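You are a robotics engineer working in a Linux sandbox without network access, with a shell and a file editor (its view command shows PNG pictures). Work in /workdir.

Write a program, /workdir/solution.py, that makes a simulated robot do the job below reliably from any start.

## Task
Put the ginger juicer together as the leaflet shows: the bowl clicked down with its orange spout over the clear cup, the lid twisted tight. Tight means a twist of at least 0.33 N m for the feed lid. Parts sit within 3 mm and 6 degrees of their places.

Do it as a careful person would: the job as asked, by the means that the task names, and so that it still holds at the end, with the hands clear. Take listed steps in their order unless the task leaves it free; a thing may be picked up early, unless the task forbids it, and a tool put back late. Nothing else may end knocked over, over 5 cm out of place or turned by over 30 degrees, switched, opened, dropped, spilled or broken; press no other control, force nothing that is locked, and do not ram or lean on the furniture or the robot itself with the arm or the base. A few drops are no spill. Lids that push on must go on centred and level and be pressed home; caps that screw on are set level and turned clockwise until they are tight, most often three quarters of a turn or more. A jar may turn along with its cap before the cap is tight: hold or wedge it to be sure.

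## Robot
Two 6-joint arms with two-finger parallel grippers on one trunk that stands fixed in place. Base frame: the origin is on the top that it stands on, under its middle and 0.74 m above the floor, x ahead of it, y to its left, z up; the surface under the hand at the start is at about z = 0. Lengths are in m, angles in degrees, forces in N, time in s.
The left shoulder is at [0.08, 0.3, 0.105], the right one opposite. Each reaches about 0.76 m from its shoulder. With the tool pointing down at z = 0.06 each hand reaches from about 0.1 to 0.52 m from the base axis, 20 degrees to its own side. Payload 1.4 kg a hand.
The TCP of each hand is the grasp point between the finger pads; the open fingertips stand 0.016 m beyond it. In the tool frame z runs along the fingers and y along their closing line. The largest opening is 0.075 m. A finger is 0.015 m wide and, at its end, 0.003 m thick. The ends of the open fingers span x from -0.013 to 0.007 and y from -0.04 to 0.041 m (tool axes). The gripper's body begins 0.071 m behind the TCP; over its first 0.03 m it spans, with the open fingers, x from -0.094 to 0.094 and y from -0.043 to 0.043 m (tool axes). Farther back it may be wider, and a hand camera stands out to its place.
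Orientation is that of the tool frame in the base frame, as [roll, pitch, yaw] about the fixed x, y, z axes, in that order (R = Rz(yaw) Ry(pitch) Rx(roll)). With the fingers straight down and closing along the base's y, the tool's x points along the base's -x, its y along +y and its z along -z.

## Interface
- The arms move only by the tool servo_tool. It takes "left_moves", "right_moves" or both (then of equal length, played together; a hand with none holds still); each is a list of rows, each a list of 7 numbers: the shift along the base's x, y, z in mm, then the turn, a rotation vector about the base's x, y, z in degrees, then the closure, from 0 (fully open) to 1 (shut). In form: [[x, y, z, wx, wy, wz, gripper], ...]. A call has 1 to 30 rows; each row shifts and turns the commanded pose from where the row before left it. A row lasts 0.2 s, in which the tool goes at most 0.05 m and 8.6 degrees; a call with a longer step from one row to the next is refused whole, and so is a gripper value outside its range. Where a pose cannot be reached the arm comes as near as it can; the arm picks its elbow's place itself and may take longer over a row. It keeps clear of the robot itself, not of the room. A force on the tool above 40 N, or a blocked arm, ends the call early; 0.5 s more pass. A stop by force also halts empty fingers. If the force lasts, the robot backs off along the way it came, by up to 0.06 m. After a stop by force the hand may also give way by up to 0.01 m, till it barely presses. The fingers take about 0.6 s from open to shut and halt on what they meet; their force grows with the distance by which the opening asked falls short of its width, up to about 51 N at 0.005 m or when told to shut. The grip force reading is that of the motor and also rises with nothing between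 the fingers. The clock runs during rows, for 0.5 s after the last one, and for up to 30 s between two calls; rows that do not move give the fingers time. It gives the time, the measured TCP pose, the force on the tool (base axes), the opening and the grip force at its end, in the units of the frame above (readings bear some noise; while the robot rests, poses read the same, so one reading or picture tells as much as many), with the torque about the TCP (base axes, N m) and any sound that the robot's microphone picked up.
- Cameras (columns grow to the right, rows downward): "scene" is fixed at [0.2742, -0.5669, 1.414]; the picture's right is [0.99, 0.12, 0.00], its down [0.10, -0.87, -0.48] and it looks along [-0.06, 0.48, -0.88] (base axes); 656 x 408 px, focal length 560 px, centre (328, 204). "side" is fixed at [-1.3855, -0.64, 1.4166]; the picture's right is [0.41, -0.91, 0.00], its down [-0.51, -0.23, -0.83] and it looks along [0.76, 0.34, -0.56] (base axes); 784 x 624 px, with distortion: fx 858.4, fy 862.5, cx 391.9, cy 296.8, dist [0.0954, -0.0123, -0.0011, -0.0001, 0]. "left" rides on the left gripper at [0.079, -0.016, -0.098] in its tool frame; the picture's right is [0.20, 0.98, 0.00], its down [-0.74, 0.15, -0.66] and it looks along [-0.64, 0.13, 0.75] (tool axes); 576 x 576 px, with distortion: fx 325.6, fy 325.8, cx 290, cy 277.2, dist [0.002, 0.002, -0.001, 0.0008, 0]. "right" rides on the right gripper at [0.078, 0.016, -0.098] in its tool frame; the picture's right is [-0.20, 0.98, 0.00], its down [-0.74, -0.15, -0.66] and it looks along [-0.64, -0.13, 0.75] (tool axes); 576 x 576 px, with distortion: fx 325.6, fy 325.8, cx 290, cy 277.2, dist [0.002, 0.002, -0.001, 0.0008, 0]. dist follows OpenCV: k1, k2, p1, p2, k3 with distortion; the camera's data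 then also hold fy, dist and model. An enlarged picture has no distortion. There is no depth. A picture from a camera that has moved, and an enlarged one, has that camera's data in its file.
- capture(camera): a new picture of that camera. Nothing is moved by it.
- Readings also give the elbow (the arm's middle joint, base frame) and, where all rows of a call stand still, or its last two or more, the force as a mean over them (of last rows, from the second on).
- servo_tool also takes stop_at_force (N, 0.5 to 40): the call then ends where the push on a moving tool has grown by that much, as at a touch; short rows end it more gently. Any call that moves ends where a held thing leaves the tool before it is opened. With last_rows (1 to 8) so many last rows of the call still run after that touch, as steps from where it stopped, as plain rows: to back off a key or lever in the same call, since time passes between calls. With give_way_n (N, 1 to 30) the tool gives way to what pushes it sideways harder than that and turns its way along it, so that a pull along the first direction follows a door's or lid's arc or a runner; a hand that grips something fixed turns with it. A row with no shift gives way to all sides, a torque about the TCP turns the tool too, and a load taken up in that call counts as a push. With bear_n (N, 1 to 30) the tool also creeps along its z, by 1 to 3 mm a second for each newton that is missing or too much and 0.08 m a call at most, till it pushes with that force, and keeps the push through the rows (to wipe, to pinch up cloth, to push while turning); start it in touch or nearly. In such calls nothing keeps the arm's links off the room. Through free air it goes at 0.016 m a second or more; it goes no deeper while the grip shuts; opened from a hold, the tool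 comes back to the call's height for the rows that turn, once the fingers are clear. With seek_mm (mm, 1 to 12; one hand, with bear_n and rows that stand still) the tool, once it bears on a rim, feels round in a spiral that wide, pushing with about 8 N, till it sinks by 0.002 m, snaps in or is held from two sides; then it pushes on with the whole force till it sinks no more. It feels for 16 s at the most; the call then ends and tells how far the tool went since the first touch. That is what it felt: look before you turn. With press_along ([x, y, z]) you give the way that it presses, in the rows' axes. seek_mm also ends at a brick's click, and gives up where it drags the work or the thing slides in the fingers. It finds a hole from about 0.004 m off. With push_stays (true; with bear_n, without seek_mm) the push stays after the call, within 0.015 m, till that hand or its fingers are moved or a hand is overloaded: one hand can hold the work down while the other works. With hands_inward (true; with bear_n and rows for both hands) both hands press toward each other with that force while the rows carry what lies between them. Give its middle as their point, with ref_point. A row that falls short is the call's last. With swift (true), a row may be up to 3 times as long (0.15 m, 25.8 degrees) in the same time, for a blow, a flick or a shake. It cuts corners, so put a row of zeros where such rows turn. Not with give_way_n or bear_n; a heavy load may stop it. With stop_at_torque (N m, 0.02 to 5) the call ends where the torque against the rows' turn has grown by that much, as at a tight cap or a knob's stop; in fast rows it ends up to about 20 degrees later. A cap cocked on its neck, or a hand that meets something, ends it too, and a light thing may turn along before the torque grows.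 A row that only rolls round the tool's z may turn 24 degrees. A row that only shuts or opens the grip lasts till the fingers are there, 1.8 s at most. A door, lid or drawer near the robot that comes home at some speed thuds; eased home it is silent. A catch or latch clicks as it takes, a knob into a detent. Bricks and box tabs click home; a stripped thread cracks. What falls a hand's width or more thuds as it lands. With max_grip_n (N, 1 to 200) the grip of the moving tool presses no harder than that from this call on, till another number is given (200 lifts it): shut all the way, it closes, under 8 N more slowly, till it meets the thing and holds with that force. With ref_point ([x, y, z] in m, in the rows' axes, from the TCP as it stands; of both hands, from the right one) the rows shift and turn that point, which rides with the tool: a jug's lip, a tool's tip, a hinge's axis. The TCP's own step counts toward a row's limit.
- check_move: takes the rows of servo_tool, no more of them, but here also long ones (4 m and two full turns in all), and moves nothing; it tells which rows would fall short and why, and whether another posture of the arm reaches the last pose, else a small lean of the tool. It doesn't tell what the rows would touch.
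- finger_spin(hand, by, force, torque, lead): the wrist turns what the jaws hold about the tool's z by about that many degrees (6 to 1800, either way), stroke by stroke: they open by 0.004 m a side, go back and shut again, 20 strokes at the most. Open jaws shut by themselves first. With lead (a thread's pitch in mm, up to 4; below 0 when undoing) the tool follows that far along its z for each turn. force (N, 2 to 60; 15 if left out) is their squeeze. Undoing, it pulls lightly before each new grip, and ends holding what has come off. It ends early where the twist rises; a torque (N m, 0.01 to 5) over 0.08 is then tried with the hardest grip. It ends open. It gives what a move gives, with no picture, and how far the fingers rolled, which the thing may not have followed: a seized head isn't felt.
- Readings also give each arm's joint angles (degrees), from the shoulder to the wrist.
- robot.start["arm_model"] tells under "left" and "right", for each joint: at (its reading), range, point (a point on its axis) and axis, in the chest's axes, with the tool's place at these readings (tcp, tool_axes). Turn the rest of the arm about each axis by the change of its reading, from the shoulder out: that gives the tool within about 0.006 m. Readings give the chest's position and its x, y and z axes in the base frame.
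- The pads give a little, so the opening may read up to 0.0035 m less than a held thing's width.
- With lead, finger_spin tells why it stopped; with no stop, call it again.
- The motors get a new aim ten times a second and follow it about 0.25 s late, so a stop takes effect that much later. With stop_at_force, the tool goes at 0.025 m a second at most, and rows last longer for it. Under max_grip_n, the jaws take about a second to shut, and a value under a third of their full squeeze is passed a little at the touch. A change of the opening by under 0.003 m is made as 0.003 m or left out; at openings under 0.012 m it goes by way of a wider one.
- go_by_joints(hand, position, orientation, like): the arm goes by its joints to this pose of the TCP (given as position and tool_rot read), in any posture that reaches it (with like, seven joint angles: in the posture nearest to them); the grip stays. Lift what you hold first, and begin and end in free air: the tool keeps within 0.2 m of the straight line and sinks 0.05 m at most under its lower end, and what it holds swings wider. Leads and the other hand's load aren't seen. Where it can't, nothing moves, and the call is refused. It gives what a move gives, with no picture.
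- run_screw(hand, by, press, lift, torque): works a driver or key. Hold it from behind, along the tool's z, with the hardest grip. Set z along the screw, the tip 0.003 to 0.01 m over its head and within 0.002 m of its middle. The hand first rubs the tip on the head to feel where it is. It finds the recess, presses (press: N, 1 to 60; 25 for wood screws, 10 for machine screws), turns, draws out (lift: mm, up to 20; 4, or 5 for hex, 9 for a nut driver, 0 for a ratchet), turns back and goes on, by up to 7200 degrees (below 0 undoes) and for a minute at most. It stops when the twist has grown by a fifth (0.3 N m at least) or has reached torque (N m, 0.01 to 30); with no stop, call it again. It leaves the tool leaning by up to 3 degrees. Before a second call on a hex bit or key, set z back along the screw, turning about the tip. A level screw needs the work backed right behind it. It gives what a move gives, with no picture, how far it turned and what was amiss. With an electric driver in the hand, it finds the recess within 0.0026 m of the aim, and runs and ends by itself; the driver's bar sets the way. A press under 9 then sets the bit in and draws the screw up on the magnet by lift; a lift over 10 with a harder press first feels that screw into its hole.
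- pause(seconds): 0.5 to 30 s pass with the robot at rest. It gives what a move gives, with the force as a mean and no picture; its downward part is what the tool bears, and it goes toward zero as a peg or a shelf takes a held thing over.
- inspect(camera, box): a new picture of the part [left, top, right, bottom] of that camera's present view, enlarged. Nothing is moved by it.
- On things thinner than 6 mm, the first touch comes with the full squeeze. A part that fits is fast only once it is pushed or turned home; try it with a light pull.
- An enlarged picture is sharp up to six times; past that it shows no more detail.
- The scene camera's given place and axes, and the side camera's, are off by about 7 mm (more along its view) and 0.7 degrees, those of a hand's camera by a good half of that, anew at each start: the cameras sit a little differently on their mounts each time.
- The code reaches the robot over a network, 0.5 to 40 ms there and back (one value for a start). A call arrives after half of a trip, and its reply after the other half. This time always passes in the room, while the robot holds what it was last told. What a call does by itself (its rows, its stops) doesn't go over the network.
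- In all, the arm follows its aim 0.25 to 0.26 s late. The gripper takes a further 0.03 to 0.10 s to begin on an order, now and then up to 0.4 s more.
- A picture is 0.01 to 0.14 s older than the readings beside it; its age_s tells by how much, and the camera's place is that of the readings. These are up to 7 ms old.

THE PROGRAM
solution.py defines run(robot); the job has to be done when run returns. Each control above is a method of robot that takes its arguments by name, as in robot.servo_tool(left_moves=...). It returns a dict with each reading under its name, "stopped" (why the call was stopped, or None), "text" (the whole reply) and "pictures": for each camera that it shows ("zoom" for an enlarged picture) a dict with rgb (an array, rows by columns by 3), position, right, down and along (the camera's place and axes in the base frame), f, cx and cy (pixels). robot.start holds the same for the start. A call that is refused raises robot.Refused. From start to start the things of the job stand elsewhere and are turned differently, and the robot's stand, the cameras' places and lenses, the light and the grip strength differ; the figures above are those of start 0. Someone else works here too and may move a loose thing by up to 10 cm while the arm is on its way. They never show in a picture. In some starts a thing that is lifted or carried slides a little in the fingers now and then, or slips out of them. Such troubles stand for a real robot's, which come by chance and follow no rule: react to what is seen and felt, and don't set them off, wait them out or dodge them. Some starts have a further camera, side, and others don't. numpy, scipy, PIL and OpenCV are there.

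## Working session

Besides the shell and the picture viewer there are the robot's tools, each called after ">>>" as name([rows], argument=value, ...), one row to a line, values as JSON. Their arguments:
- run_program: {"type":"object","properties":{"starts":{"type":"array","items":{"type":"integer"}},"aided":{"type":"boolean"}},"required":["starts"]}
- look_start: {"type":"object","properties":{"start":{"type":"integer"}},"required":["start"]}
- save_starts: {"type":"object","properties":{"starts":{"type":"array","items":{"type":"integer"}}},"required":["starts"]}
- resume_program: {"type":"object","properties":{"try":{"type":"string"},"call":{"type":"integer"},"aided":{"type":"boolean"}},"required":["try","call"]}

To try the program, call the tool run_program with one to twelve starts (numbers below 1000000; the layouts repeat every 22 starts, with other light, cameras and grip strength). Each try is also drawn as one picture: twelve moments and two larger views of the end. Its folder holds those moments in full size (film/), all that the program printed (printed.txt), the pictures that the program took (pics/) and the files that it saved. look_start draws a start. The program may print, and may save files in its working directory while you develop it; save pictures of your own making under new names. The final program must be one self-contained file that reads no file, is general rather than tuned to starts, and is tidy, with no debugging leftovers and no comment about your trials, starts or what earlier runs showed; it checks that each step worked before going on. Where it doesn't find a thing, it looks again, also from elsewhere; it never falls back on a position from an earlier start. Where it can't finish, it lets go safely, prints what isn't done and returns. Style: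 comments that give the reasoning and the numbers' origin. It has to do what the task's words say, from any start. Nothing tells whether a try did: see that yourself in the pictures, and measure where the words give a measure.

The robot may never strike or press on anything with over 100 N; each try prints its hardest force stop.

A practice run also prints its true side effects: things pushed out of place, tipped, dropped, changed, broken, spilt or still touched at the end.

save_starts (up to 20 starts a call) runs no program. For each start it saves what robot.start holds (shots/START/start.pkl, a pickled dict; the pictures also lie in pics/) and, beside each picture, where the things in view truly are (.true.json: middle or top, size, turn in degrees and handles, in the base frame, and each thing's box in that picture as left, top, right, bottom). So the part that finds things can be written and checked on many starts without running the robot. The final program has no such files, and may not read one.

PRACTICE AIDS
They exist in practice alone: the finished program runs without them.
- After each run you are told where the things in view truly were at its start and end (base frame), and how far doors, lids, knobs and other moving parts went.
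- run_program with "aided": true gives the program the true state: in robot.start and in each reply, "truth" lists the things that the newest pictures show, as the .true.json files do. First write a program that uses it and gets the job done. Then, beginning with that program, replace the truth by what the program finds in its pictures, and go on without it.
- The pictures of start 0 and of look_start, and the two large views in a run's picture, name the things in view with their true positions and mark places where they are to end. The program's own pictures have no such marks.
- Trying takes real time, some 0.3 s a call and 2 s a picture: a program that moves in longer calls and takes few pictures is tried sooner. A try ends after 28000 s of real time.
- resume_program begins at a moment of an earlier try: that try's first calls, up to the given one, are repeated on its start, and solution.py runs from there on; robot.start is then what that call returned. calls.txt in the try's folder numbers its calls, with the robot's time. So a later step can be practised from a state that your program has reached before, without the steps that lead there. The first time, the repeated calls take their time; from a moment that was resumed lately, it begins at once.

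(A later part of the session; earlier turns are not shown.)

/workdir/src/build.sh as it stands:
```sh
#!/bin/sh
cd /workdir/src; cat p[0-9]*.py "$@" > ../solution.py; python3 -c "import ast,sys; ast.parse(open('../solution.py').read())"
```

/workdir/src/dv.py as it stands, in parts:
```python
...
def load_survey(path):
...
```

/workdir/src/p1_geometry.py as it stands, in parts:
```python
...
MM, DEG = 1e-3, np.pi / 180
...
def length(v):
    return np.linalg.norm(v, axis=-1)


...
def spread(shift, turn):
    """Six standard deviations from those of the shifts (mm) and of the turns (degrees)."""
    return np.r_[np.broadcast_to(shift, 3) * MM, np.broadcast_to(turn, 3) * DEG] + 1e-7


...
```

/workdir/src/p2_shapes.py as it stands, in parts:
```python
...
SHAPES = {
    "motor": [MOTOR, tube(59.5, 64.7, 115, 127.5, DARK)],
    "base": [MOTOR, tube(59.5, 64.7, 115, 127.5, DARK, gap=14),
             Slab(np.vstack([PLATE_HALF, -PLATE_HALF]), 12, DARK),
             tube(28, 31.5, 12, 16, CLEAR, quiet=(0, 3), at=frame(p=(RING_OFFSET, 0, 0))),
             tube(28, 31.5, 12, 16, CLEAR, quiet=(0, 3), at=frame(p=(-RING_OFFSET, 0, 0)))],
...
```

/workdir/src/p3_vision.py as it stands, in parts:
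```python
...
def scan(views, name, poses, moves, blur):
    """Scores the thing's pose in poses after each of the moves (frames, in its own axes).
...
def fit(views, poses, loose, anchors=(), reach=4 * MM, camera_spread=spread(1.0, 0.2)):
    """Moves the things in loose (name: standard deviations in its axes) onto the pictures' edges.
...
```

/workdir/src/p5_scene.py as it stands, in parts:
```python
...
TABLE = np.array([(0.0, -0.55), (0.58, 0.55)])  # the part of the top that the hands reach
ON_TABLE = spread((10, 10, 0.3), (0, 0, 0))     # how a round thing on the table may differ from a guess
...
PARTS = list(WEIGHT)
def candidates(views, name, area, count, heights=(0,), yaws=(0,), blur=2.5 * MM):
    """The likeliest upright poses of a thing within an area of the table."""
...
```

>>> run_program(starts=[23,29,35,39], aided=true)

```text
start 23: the program ran to its end; ended at 151 s after 68 calls; force stops 0; side effects: none; picture: runs/012_start23/film.png
truly, at the start (base frame, m): pulp cup middle [0.109, -0.119, 0.04], turned -80.0 degrees; juice cup middle [0.183, 0.138, 0.04], turned 43.0 degrees; wiper cage middle [0.248, 0.252, 0.035], turned -176.0 degrees; cone strainer middle [0.207, -0.286, 0.04], turned -125.0 degrees; juicer auger middle [0.461, -0.077, 0.041], turned -171.0 degrees; juicer pusher middle [0.123, -0.023, 0.042], turned -128.0 degrees; juicer bowl middle [0.482, 0.246, 0.033], turned 171.0 degrees; feed lid middle [0.525, -0.374, 0.05], turned 64.0 degrees; juicer base middle [0.33, -0.055, 0.076], turned -90.0 degrees; juicer leaflet middle [0.619, -0.055, 0.133], turned -90.0 degrees; drip pan middle [0.281, -0.596, 0.015], turned -65.0 degrees; cross bar middle [0.44, -0.62, 0.012], turned -87.0 degrees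; walnut tray middle [0.22, 0.6, 0.014], turned -90.0 degrees
truly, at the end (base frame, m): pulp cup middle [0.109, -0.119, 0.04], turned -80.0 degrees; juice cup middle [0.183, 0.138, 0.04], turned 43.0 degrees; wiper cage middle [0.248, 0.252, 0.035], turned -176.0 degrees; cone strainer middle [0.207, -0.286, 0.04], turned -125.0 degrees; juicer pusher middle [0.123, -0.023, 0.042], turned -128.0 degrees; juicer bowl middle [0.482, 0.246, 0.033], turned 171.0 degrees; feed lid middle [0.525, -0.374, 0.05], turned 64.0 degrees; walnut tray middle [0.22, 0.6, 0.014], turned -90.0 degrees; juicer base middle [0.33, -0.055, 0.076], turned -90.0 degrees
14 [1.  1.  1.6 1.3 0.9 1.1 0.6 1.1 1.6 1.3 1.5 1.3 1.1 1.2] [ 0.333 -0.055  0.   ] 90.51247062111257
cpu 17.989765355
[-0.636  0.364  0.19   0.939 -1.269  2.068  0.582  0.022 -0.543  0.341 -0.253 -0.058  1.894  4.8    2.23   0.308 -0.43   0.283] [-2.918  1.012  1.842]
[ 0.061 -0.021 -0.033 -1.492 -1.181  1.418  0.738  1.036 -4.314  0.281 -0.207  0.027 -1.893 -4.8   -1.78  -0.333 -0.434  0.027] [-0.18   4.966  0.722]
[12 15 12 18 22 27 27 22 22 18 10  6  0  1  1]

start 29: the program ran to its end; ended at 153 s after 67 calls; force stops 0; side effects: none; picture: runs/012_start29/film.png
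truly, at the start (base frame, m): pulp cup middle [0.187, -0.156, 0.04], turned -173.0 degrees; juice cup middle [0.221, 0.256, 0.04], turned 29.0 degrees; wiper cage middle [0.128, 0.095, 0.035], turned -100.0 degrees; cone strainer middle [0.081, -0.146, 0.04], turned -108.0 degrees; juicer auger middle [0.463, -0.03, 0.041], turned 84.0 degrees; juicer pusher middle [0.47, 0.142, 0.042], turned -133.0 degrees; juicer bowl middle [0.408, 0.322, 0.033], turned 99.0 degrees; feed lid middle [0.407, -0.287, 0.05], turned 155.0 degrees; drip pan middle [0.281, -0.496, 0.015], turned -65.0 degrees; cross bar middle [0.44, -0.52, 0.012], turned -87.0 degrees; juicer base middle [0.33, 0.045, 0.076], turned -90.0 degrees; juicer leaflet middle [0.619, 0.045, 0.133], turned -90.0 degrees; honey press frame middle [0.33, -0.705, 0.08], turned -90.0 degrees
truly, at the end (base frame, m): pulp cup middle [0.187, -0.156, 0.04], turned -173.0 degrees; juice cup middle [0.221, 0.256, 0.04], turned 29.0 degrees; wiper cage middle [0.128, 0.095, 0.035], turned -100.0 degrees; cone strainer middle [0.081, -0.146, 0.04], turned -108.0 degrees; juicer auger middle [0.463, -0.03, 0.041], turned 84.0 degrees; juicer pusher middle [0.47, 0.142, 0.042], turned -133.0 degrees; juicer bowl middle [0.408, 0.322, 0.033], turned 99.0 degrees; feed lid middle [0.407, -0.287, 0.05], turned 155.0 degrees; drip pan middle [0.281, -0.496, 0.015], turned -65.0 degrees; cross bar middle [0.44, -0.52, 0.012], turned -87.0 degrees; honey press frame middle [0.33, -0.705, 0.08], turned -90.0 degrees; walnut tray middle [0.22, 0.7, 0.014], turned -90.0 degrees; spindle rest middle [0.462, -0.735, 0.02], turned -90.0 degrees
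14 [1.9 3.5 2.6 1.3 1.  1.8 2.3 3.1 1.7 1.3 3.  1.8 2.6 2. ] [0.338 0.036 0.   ] 87.90747975107334
cpu 18.688656465
[ 1.308  0.287  0.501 -5.451  0.659  2.316  1.467 -0.796 -2.416  0.014  0.078 -0.055 -6.361  1.403  3.708  0.344 -0.613 -0.581] [-2.389  0.494  6.76 ]
[-1.034  0.871  0.179  2.45   1.48   0.13   1.057  0.683 -3.931  0.087 -0.048 -0.005  6.361 -1.403 -0.991 -0.156 -0.869 -0.459] [0.243 0.459 0.686]
[ 4 11 12 38 22 27 37 24 22  5  6  3  3]

start 35: the program ran to its end; ended at 157 s after 68 calls; force stops 0; side effects: none; picture: runs/012_start35/film.png
truly, at the start (base frame, m): pulp cup middle [0.032, -0.123, 0.04], turned 77.0 degrees; juice cup middle [0.152, 0.2, 0.04], turned 64.0 degrees; wiper cage middle [0.128, 0.047, 0.035], turned -175.0 degrees; cone strainer middle [0.189, -0.364, 0.04], turned 32.0 degrees; juicer auger middle [0.455, -0.18, 0.041], turned -90.0 degrees; juicer pusher middle [0.195, -0.066, 0.042], turned 105.0 degrees; juicer bowl middle [0.415, 0.205, 0.033], turned -168.0 degrees; feed lid middle [0.409, -0.383, 0.05], turned -102.0 degrees; juicer base middle [0.33, -0.055, 0.076], turned -90.0 degrees; juicer leaflet middle [0.613, -0.123, 0.133], turned -91.0 degrees; drip pan middle [0.281, -0.596, 0.015], turned -65.0 degrees; cross bar middle [0.44, -0.62, 0.012], turned -87.0 degrees; walnut tray middle [0.22, 0.6, 0.014], turned -90.0 degrees
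truly, at the end (base frame, m): pulp cup middle [0.032, -0.123, 0.04], turned 77.0 degrees; juice cup middle [0.152, 0.2, 0.04], turned 64.0 degrees; wiper cage middle [0.128, 0.047, 0.035], turned -175.0 degrees; cone strainer middle [0.189, -0.364, 0.04], turned 32.0 degrees; juicer auger middle [0.455, -0.18, 0.041], turned -90.0 degrees; juicer pusher middle [0.195, -0.066, 0.042], turned 105.0 degrees; juicer bowl middle [0.415, 0.205, 0.033], turned -168.0 degrees; feed lid middle [0.409, -0.383, 0.05], turned -102.0 degrees; walnut tray middle [0.22, 0.6, 0.014], turned -90.0 degrees; juicer base middle [0.33, -0.055, 0.076], turned -90.0 degrees
14 [2.  1.1 1.3 1.7 0.5 1.2 1.6 1.7 1.7 1.8 2.5 2.2 2.2 0.8] [ 0.337 -0.055  0.   ] 90.43308180858325
cpu 17.691796286
[-0.092  0.369 -0.423 -0.013  0.546  2.907  0.651  0.664 -1.246 -0.137 -0.09  -0.089  0.889  3.571  0.296  0.274 -0.374  0.041] [ 0.322  2.997 -4.232]
[ 0.236 -0.028  0.345 -2.377 -1.188 -2.94   1.265  0.824 -5.022 -0.383 -0.277 -0.092 -0.89  -3.572  0.026 -0.168 -0.466  0.105] [-2.468 -0.919  1.314]
[ 5 16 18 27 33 26 23 18 22 13  6  4  1  1]

start 39: the program ran to its end; ended at 147 s after 68 calls; force stops 0; side effects: none; picture: runs/012_start39/film.png
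truly, at the start (base frame, m): pulp cup middle [0.094, 0.102, 0.04], turned 38.0 degrees; juice cup middle [0.158, 0.332, 0.04], turned 106.0 degrees; wiper cage middle [0.168, 0.458, 0.035], turned -33.0 degrees; cone strainer middle [0.132, -0.072, 0.04], turned 134.0 degrees; juicer auger middle [0.461, 0.021, 0.041], turned -94.0 degrees; juicer pusher middle [0.448, 0.133, 0.042], turned 91.0 degrees; juicer bowl middle [0.431, 0.457, 0.033], turned -174.0 degrees; feed lid middle [0.488, -0.159, 0.05], turned 154.0 degrees; juicer base middle [0.33, 0.145, 0.076], turned -90.0 degrees; cross bar middle [0.44, -0.42, 0.012], turned -87.0 degrees; drip pan middle [0.281, -0.396, 0.015], turned -65.0 degrees; juicer leaflet middle [0.612, 0.161, 0.133], turned -90.0 degrees; honey press frame middle [0.33, -0.605, 0.08], turned -90.0 degrees; spindle rest middle [0.462, -0.635, 0.02], turned -90.0 degrees; honey press leaflet middle [0.619, -0.605, 0.133], turned -90.0 degrees
truly, at the end (base frame, m): pulp cup middle [0.094, 0.102, 0.04], turned 38.0 degrees; juice cup middle [0.158, 0.332, 0.04], turned 106.0 degrees; wiper cage middle [0.168, 0.458, 0.035], turned -33.0 degrees; cone strainer middle [0.132, -0.072, 0.04], turned 134.0 degrees; juicer auger middle [0.461, 0.021, 0.041], turned -94.0 degrees; juicer pusher middle [0.448, 0.133, 0.042], turned 91.0 degrees; juicer bowl middle [0.431, 0.457, 0.033], turned -174.0 degrees; feed lid middle [0.488, -0.159, 0.05], turned 154.0 degrees; juicer base middle [0.33, 0.145, 0.076], turned -90.0 degrees
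14 [1.8 3.4 2.  1.5 3.3 1.6 2.8 2.5 1.8 1.7 1.6 1.  1.  3.6] [0.345 0.141 0.   ] 89.63630642801732
cpu 18.758762493
[-0.28   0.039  0.766 -4.299 -1.924  1.776  1.049 -0.727 -6.893 -0.206 -0.277 -0.041  0.135  0.109  1.254  0.208 -0.728  0.124] [ 0.945 -1.012 -3.126]
[-0.23   1.24   0.031 -2.707  0.587 -4.598  1.556  0.04  -3.04   0.118  0.075 -0.128 -0.135 -0.108 -0.982  0.162 -1.641 -0.102] [ 0.744 -0.663  4.495]
[ 3 12 21 37 35 26 23 10 15 10  7  5  4  3  1]
```

```bash
cd /workdir/src; cat > t8.py <<'E'
from dv import *
SHAPES['round bowl']=[SHAPES['bowl'][0],SHAPES['bowl'][3]]
for path in sys.argv[1:]:
    cell,TR=load_survey(path); views=cell.views; print(path)
    for name in PARTS:
        t=time.time(); n='round bowl' if name=='bowl' else name
        C=candidates(views,n,TABLE,5); t1=time.time()-t; out=[]
        for c in C:
            poses={'base':cell.poses['base'],n:c}
            r=fit(views,poses,{n:ON_TABLE},camera_spread=spread(1.5,0.3))
            p=r.poses[n][:2,3]; near=min(PARTS+['base'],key=lambda k:length(TR[k][:2,3]-p)); d=length(TR[near][:2,3]-p)/MM
            sc=scan(views,n,poses,np.eye(4)[None],2.5*MM)[0]
            out.append(f"{(near+f'{d:.0f}') if d<60 else p.round(2)} {sc:.2f}/{r.support[n]:.2f}/{r.seen[n]:.1f}")
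        print(f"  {name:10s} {t1:.1f} {time.time()-t-t1:.1f}",' | '.join(out),flush=True)
E
./build.sh; (python3 t8.py ../runs/012_start23/survey.pkl ../runs/012_start29/survey.pkl ../runs/009_start0/survey.pkl > /tmp/o1 & python3 t8.py ../runs/012_start35/survey.pkl ../runs/012_start39/survey.pkl ../runs/009_start5/survey.pkl> /tmp/o2; wait); cat /tmp/o1 /tmp/o2
```

```text
../runs/012_start23/survey.pkl
  juice cup  6.7 3.1 pulp cup2 0.47/0.52/4.9 | juice cup1 0.29/0.47/6.9 | [ 0.03 -0.01] 0.22/0.18/1.7 | cage29 0.22/0.18/7.8 | [0.06 0.29] 0.21/0.19/3.2
  pulp cup   3.6 3.1 pulp cup2 0.57/0.57/4.8 | [ 0.07 -0.3 ] 0.35/0.36/0.5 | [0.06 0.29] 0.29/0.23/2.5 | [0.06 0.3 ] 0.26/0.22/2.1 | [ 0.03 -0.01] 0.26/0.17/1.6
  bowl       9.1 7.5 cage6 0.46/0.26/7.8 | bowl3 0.43/0.44/9.5 | cage13 0.24/0.13/7.7 | cage14 0.22/0.13/7.8 | lid4 0.22/0.11/6.5
  cage       9.0 6.2 cage2 0.59/0.58/7.9 | cage8 0.30/0.19/7.5 | bowl2 0.30/0.17/9.5 | cage20 0.26/0.10/7.9 | cage11 0.24/0.16/7.6
  strainer   6.5 3.7 strainer2 0.55/0.65/5.0 | cage8 0.31/0.17/7.8 | cage16 0.20/0.10/7.5 | cage26 0.19/0.11/7.5 | [ 0.3  -0.47] 0.20/0.15/4.1
  auger      3.6 1.6 [ 0.08 -0.29] 0.25/0.24/0.6 | pusher7 0.25/0.26/5.4 | [ 0.03 -0.01] 0.23/0.15/1.7 | auger1 0.32/0.51/7.7 | [ 0.04 -0.45] 0.23/0.09/0.2
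  lid        5.7 2.7 lid0 0.55/0.72/5.8 | lid3 0.30/0.60/5.8 | cage11 0.28/0.20/7.5 | [0.01 0.01] 0.23/0.06/1.2 | cage22 0.18/0.11/7.4
  pusher     3.8 1.4 pusher1 0.48/0.67/6.0 | [ 0.08 -0.3 ] 0.22/0.28/0.6 | [ 0.01 -0.3 ] 0.22/0.03/0.4 | [ 0.05 -0.3 ] 0.21/0.17/0.6 | [ 0.03 -0.34] 0.20/0.26/0.4
../runs/012_start29/survey.pkl
  juice cup  6.2 2.4 pulp cup3 0.50/0.50/5.3 | juice cup2 0.27/0.41/8.2 | strainer17 0.26/0.16/3.7 | cage27 0.22/0.19/8.1 | [0.08 0.29] 0.22/0.21/2.8
  pulp cup   3.2 2.1 pulp cup4 0.59/0.57/5.3 | [0.08 0.3 ] 0.32/0.26/2.0 | juice cup3 0.29/0.11/7.8 | strainer16 0.29/0.12/3.6 | cage25 0.23/0.17/8.1
  bowl       8.8 3.7 cage5 0.47/0.24/6.3 | bowl4 0.44/0.44/8.5 | [ 0.28 -0.5 ] 0.27/0.13/5.4 | cage18 0.23/0.14/6.3 | [ 0.3 -0.5] 0.22/0.13/5.6
  cage       8.8 3.7 cage1 0.60/0.65/6.6 | [0.01 0.  ] 0.31/0.10/2.1 | [ 0.3  -0.49] 0.30/0.10/5.7 | [0.21 0.5 ] 0.28/0.08/5.8 | [0.23 0.5 ] 0.28/0.07/5.7
  strainer   6.5 3.9 strainer2 0.50/0.49/3.3 | cage2 0.35/0.22/6.6 | cage17 0.27/0.13/6.8 | [0.01 0.  ] 0.23/0.12/1.6 | [ 0.3  -0.46] 0.22/0.14/5.7
  auger      3.2 1.9 auger2 0.33/0.46/9.7 | [-0.01  0.02] 0.24/0.10/1.1 | [0. 0.] 0.19/0.14/1.2 | [0.08 0.29] 0.19/0.10/3.0 | [ 0.04 -0.  ] 0.18/0.16/2.5
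  lid        5.8 4.7 lid2 0.53/0.68/5.1 | [ 0.29 -0.5 ] 0.27/0.09/5.3 | [-0.   -0.01] 0.26/0.10/1.7 | lid3 0.26/0.57/5.1 | lid2 0.22/0.42/5.1
  pusher     3.4 1.8 pusher1 0.34/0.52/7.7 | [ 0.07 -0.3 ] 0.19/0.19/1.3 | pulp cup6 0.19/0.13/5.9 | [ 0.07 -0.38] 0.17/0.13/0.4 | [0.08 0.31] 0.17/0.20/2.0
../runs/009_start0/survey.pkl
  juice cup  6.1 4.5 pulp cup3 0.45/0.53/4.0 | [0.14 0.19] 0.26/0.32/7.4 | cage26 0.24/0.20/9.4 | [0.07 0.29] 0.21/0.18/3.7 | [0.2  0.48] 0.19/0.18/7.7
  pulp cup   2.6 1.7 pulp cup3 0.57/0.59/3.9 | [0.07 0.29] 0.36/0.27/2.5 | [ 0.06 -0.3 ] 0.27/0.20/0.8 | [-0.   -0.29] 0.23/0.14/0.5 | [0.13 0.19] 0.25/0.10/7.6
  bowl       8.3 3.8 cage11 0.43/0.24/8.7 | bowl0 0.48/0.43/9.9 | cage11 0.28/0.14/9.2 | [ 0.29 -0.4 ] 0.23/0.12/5.1 | [0.19 0.5 ] 0.23/0.13/7.6
  cage       8.2 5.1 cage2 0.56/0.49/8.7 | cage9 0.32/0.23/8.7 | strainer9 0.27/0.13/5.1 | bowl6 0.37/0.16/9.6 | [0.01 0.  ] 0.27/0.08/1.9
  strainer   5.3 6.3 strainer3 0.59/0.60/5.1 | cage21 0.35/0.19/8.9 | cage6 0.26/0.11/8.5 | [ 0.03 -0.01] 0.19/0.10/2.0 | [ 0.27 -0.54] 0.18/0.09/3.9
  auger      2.7 2.0 auger1 0.34/0.44/7.2 | pusher7 0.22/0.20/6.7 | [-0.01 -0.01] 0.21/0.16/0.6 | [0.07 0.29] 0.20/0.13/3.3 | [ 0.28 -0.54] 0.22/0.18/4.0
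  lid        4.4 6.2 lid1 0.56/0.77/4.6 | lid2 0.30/0.70/4.7 | cage15 0.25/0.16/8.1 | [ 0.01 -0.01] 0.25/0.06/1.5 | [ 0.3  -0.39] 0.19/0.09/4.8
  pusher     3.3 2.1 pusher2 0.46/0.57/7.2 | [ 0.   -0.31] 0.23/0.10/0.4 | [0.07 0.29] 0.21/0.14/3.1 | [0.08 0.3 ] 0.18/0.19/3.1 | pulp cup10 0.19/0.11/4.1
../runs/012_start35/survey.pkl
  juice cup  7.0 3.1 pulp cup2 0.46/0.50/2.1 | juice cup1 0.34/0.49/6.1 | cage17 0.23/0.16/5.9 | [0.06 0.29] 0.21/0.18/2.6 | pulp cup55 0.21/0.18/0.9
  pulp cup   3.2 2.9 pulp cup1 0.57/0.59/2.0 | [0.06 0.29] 0.34/0.23/2.0 | juice cup1 0.35/0.11/6.1 | [0.06 0.3 ] 0.30/0.27/1.8 | [0.07 0.27] 0.26/0.22/2.5
  bowl       7.9 7.5 cage6 0.46/0.24/5.6 | bowl2 0.42/0.44/8.7 | cage17 0.28/0.11/6.4 | strainer10 0.22/0.12/3.6 | cage13 0.22/0.13/6.1
  cage       8.8 5.2 cage0 0.61/0.60/5.9 | [ 0.01 -0.  ] 0.30/0.08/1.6 | strainer13 0.28/0.13/3.6 | cage13 0.25/0.14/5.7 | bowl6 0.28/0.13/8.6
  strainer   6.2 2.9 strainer4 0.56/0.61/3.7 | cage3 0.31/0.17/6.2 | [0.03 0.02] 0.22/0.12/1.8 | [ 0.02 -0.01] 0.23/0.09/1.4 | cage16 0.22/0.11/6.9
  auger      4.1 2.0 auger1 0.31/0.43/9.3 | [ 0.3  -0.55] 0.20/0.22/2.7 | pusher4 0.19/0.16/12.2 | [0.06 0.3 ] 0.19/0.10/2.1 | [ 0.08 -0.3 ] 0.18/0.09/0.8
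  lid        5.3 2.6 lid2 0.47/0.68/4.8 | [-0.01 -0.  ] 0.28/0.14/1.2 | [0.01 0.01] 0.27/0.05/1.8 | cage11 0.23/0.15/5.4 | lid3 0.23/0.68/4.8
  pusher     4.1 2.3 pusher1 0.40/0.54/11.9 | [0.07 0.31] 0.22/0.19/1.6 | pulp cup8 0.22/0.14/2.4 | [0.06 0.29] 0.19/0.13/2.2 | [0.03 0.36] 0.17/0.19/0.8
../runs/012_start39/survey.pkl
  juice cup  5.7 1.9 pulp cup2 0.54/0.53/4.5 | [0.08 0.29] 0.29/0.21/3.8 | strainer18 0.22/0.19/3.5 | [ 0.3  -0.54] 0.22/0.18/4.0 | strainer17 0.18/0.16/3.7
  pulp cup   3.6 1.5 pulp cup2 0.65/0.59/4.4 | [0.08 0.29] 0.47/0.30/2.5 | [0.08 0.3 ] 0.30/0.35/2.4 | [ 0.07 -0.3 ] 0.24/0.31/0.6 | [0.09 0.27] 0.25/0.16/4.4
  bowl       7.8 3.6 bowl2 0.39/0.40/11.0 | cage10 0.37/0.23/8.8 | [ 0.31 -0.39] 0.29/0.14/4.6 | [ 0.31 -0.37] 0.26/0.13/4.8 | cage14 0.25/0.15/8.7
  cage       8.3 3.5 cage2 0.48/0.40/8.6 | [ 0.31 -0.38] 0.33/0.13/4.7 | bowl5 0.32/0.17/11.0 | [ 0.01 -0.01] 0.27/0.12/1.5 | [ 0.31 -0.4 ] 0.27/0.09/4.5
  strainer   6.4 3.3 strainer1 0.50/0.59/3.3 | cage19 0.38/0.21/8.3 | cage32 0.28/0.16/8.4 | [ 0.01 -0.  ] 0.28/0.14/1.1 | [ 0.3  -0.36] 0.26/0.14/4.5
  auger      3.4 2.7 auger1 0.36/0.45/6.3 | [0.08 0.29] 0.30/0.14/3.7 | [ 0.3  -0.55] 0.22/0.15/3.8 | cage27 0.22/0.15/8.2 | [ 0.29 -0.36] 0.21/0.10/4.6
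  lid        5.2 2.5 lid2 0.57/0.68/4.0 | lid3 0.30/0.61/3.9 | [ 0.01 -0.01] 0.27/0.05/1.3 | [ 0.31 -0.39] 0.27/0.11/4.5 | lid3 0.22/0.63/4.0
  pusher     3.9 3.9 [0.07 0.29] 0.25/0.17/3.5 | pulp cup10 0.24/0.18/5.1 | [0.08 0.3 ] 0.21/0.18/3.3 | [0.09 0.29] 0.23/0.21/4.2 | pusher2 0.46/0.57/6.6
../runs/009_start5/survey.pkl
  juice cup  6.2 2.5 pulp cup4 0.37/0.46/5.6 | juice cup2 0.24/0.47/8.3 | cage22 0.23/0.14/7.0 | [0.09 0.29] 0.21/0.19/3.8 | pusher33 0.20/0.15/9.4
  pulp cup   3.2 3.8 pulp cup3 0.46/0.52/5.3 | juice cup2 0.25/0.13/8.4 | [0.05 0.36] 0.24/0.33/0.7 | cage22 0.25/0.13/7.1 | [ 0.07 -0.3 ] 0.24/0.29/1.2
  bowl       8.3 4.7 cage7 0.48/0.21/6.6 | bowl1 0.42/0.38/9.9 | cage13 0.27/0.11/6.9 | cage19 0.23/0.11/6.4 | cage14 0.22/0.09/6.6
  cage       9.4 5.4 cage2 0.59/0.56/7.0 | cage15 0.28/0.15/6.6 | bowl6 0.32/0.15/9.9 | cage12 0.25/0.14/6.6 | [0.03 0.  ] 0.25/0.07/2.4
  strainer   6.0 6.6 strainer5 0.44/0.58/5.2 | cage5 0.36/0.20/6.8 | cage23 0.25/0.12/7.1 | strainer5 0.26/0.27/5.2 | cage19 0.23/0.11/7.5
  auger      3.1 1.7 [0.06 0.37] 0.22/0.10/0.1 | auger1 0.32/0.43/8.5 | [0.09 0.3 ] 0.21/0.10/3.2 | [ 0.07 -0.3 ] 0.20/0.15/1.6 | [ 0.07 -0.37] 0.19/0.22/0.3
  lid        5.1 6.7 lid3 0.35/0.62/8.0 | cage10 0.25/0.15/6.7 | [0.01 0.  ] 0.21/0.07/1.8 | [0.36 0.52] 0.19/0.03/5.5 | bowl8 0.18/0.10/9.4
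  pusher     3.6 1.8 pusher2 0.34/0.52/7.4 | cage31 0.21/0.13/6.8 | [ 0.06 -0.29] 0.20/0.19/1.7 | [0.05 0.35] 0.19/0.29/0.5 | [0.07 0.36] 0.18/0.24/0.7
```

```bash
cd /workdir/src; python3 - <<'E'
import json,glob,collections,numpy as np
R=collections.defaultdict(list)
for s in range(20):
    TR={t['name']:t for f in glob.glob(f'/workdir/shots/{s}/pics/*.true.json') for t in json.load(open(f))['things']}
    b=TR['juicer base']['centre'][1]
    for n,t in TR.items(): R[n].append([t['centre'][0],t['centre'][1]-b,*t['size'],t['foot_top_z'][1]])
np.set_printoptions(precision=3,suppress=True,linewidth=200)
for n,v in R.items(): v=np.array(v); print(n,len(v),v[:,:2].min(0),v[:,:2].max(0),v[0,2:])
E
```

```text
pulp cup 20 [ 0.032 -0.251] [0.467 0.041] [0.057 0.056 0.08  0.08 ]
juice cup 20 [ 0.061 -0.126] [0.263 0.255] [0.057 0.056 0.08  0.08 ]
wiper cage 20 [0.103 0.05 ] [0.288 0.325] [0.108 0.108 0.07  0.07 ]
cone strainer 20 [ 0.081 -0.356] [ 0.287 -0.191] [0.094 0.094 0.08  0.08 ]
juicer auger 20 [ 0.345 -0.277] [0.47  0.024] [0.066 0.066 0.082 0.082]
juicer pusher 20 [ 0.103 -0.201] [0.47  0.195] [0.048 0.048 0.083 0.083]
juicer bowl 20 [0.375 0.212] [0.482 0.312] [0.213 0.116 0.066 0.066]
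feed lid 20 [ 0.382 -0.366] [ 0.525 -0.255] [0.125 0.125 0.1   0.1  ]
cross bar 20 [ 0.44  -0.565] [ 0.44  -0.565] [0.194 0.03  0.024 0.024]
juicer base 20 [0.33 0.  ] [0.33 0.  ] [0.292 0.152 0.151 0.151]
drip pan 20 [ 0.281 -0.541] [ 0.281 -0.541] [0.116 0.146 0.03  0.03 ]
juicer leaflet 20 [ 0.61  -0.068] [0.619 0.034] [0.42  0.193 0.265 0.265]
honey press frame 13 [ 0.33 -0.75] [ 0.33 -0.75] [0.2   0.135 0.16  0.16 ]
spindle rest 8 [ 0.462 -0.78 ] [ 0.462 -0.78 ] [0.14  0.044 0.04  0.04 ]
honey press leaflet 8 [ 0.619 -0.75 ] [ 0.619 -0.75 ] [0.42  0.193 0.265 0.265]
walnut tray 7 [0.22  0.655] [0.22  0.655] [0.26  0.33  0.028 0.028]
```

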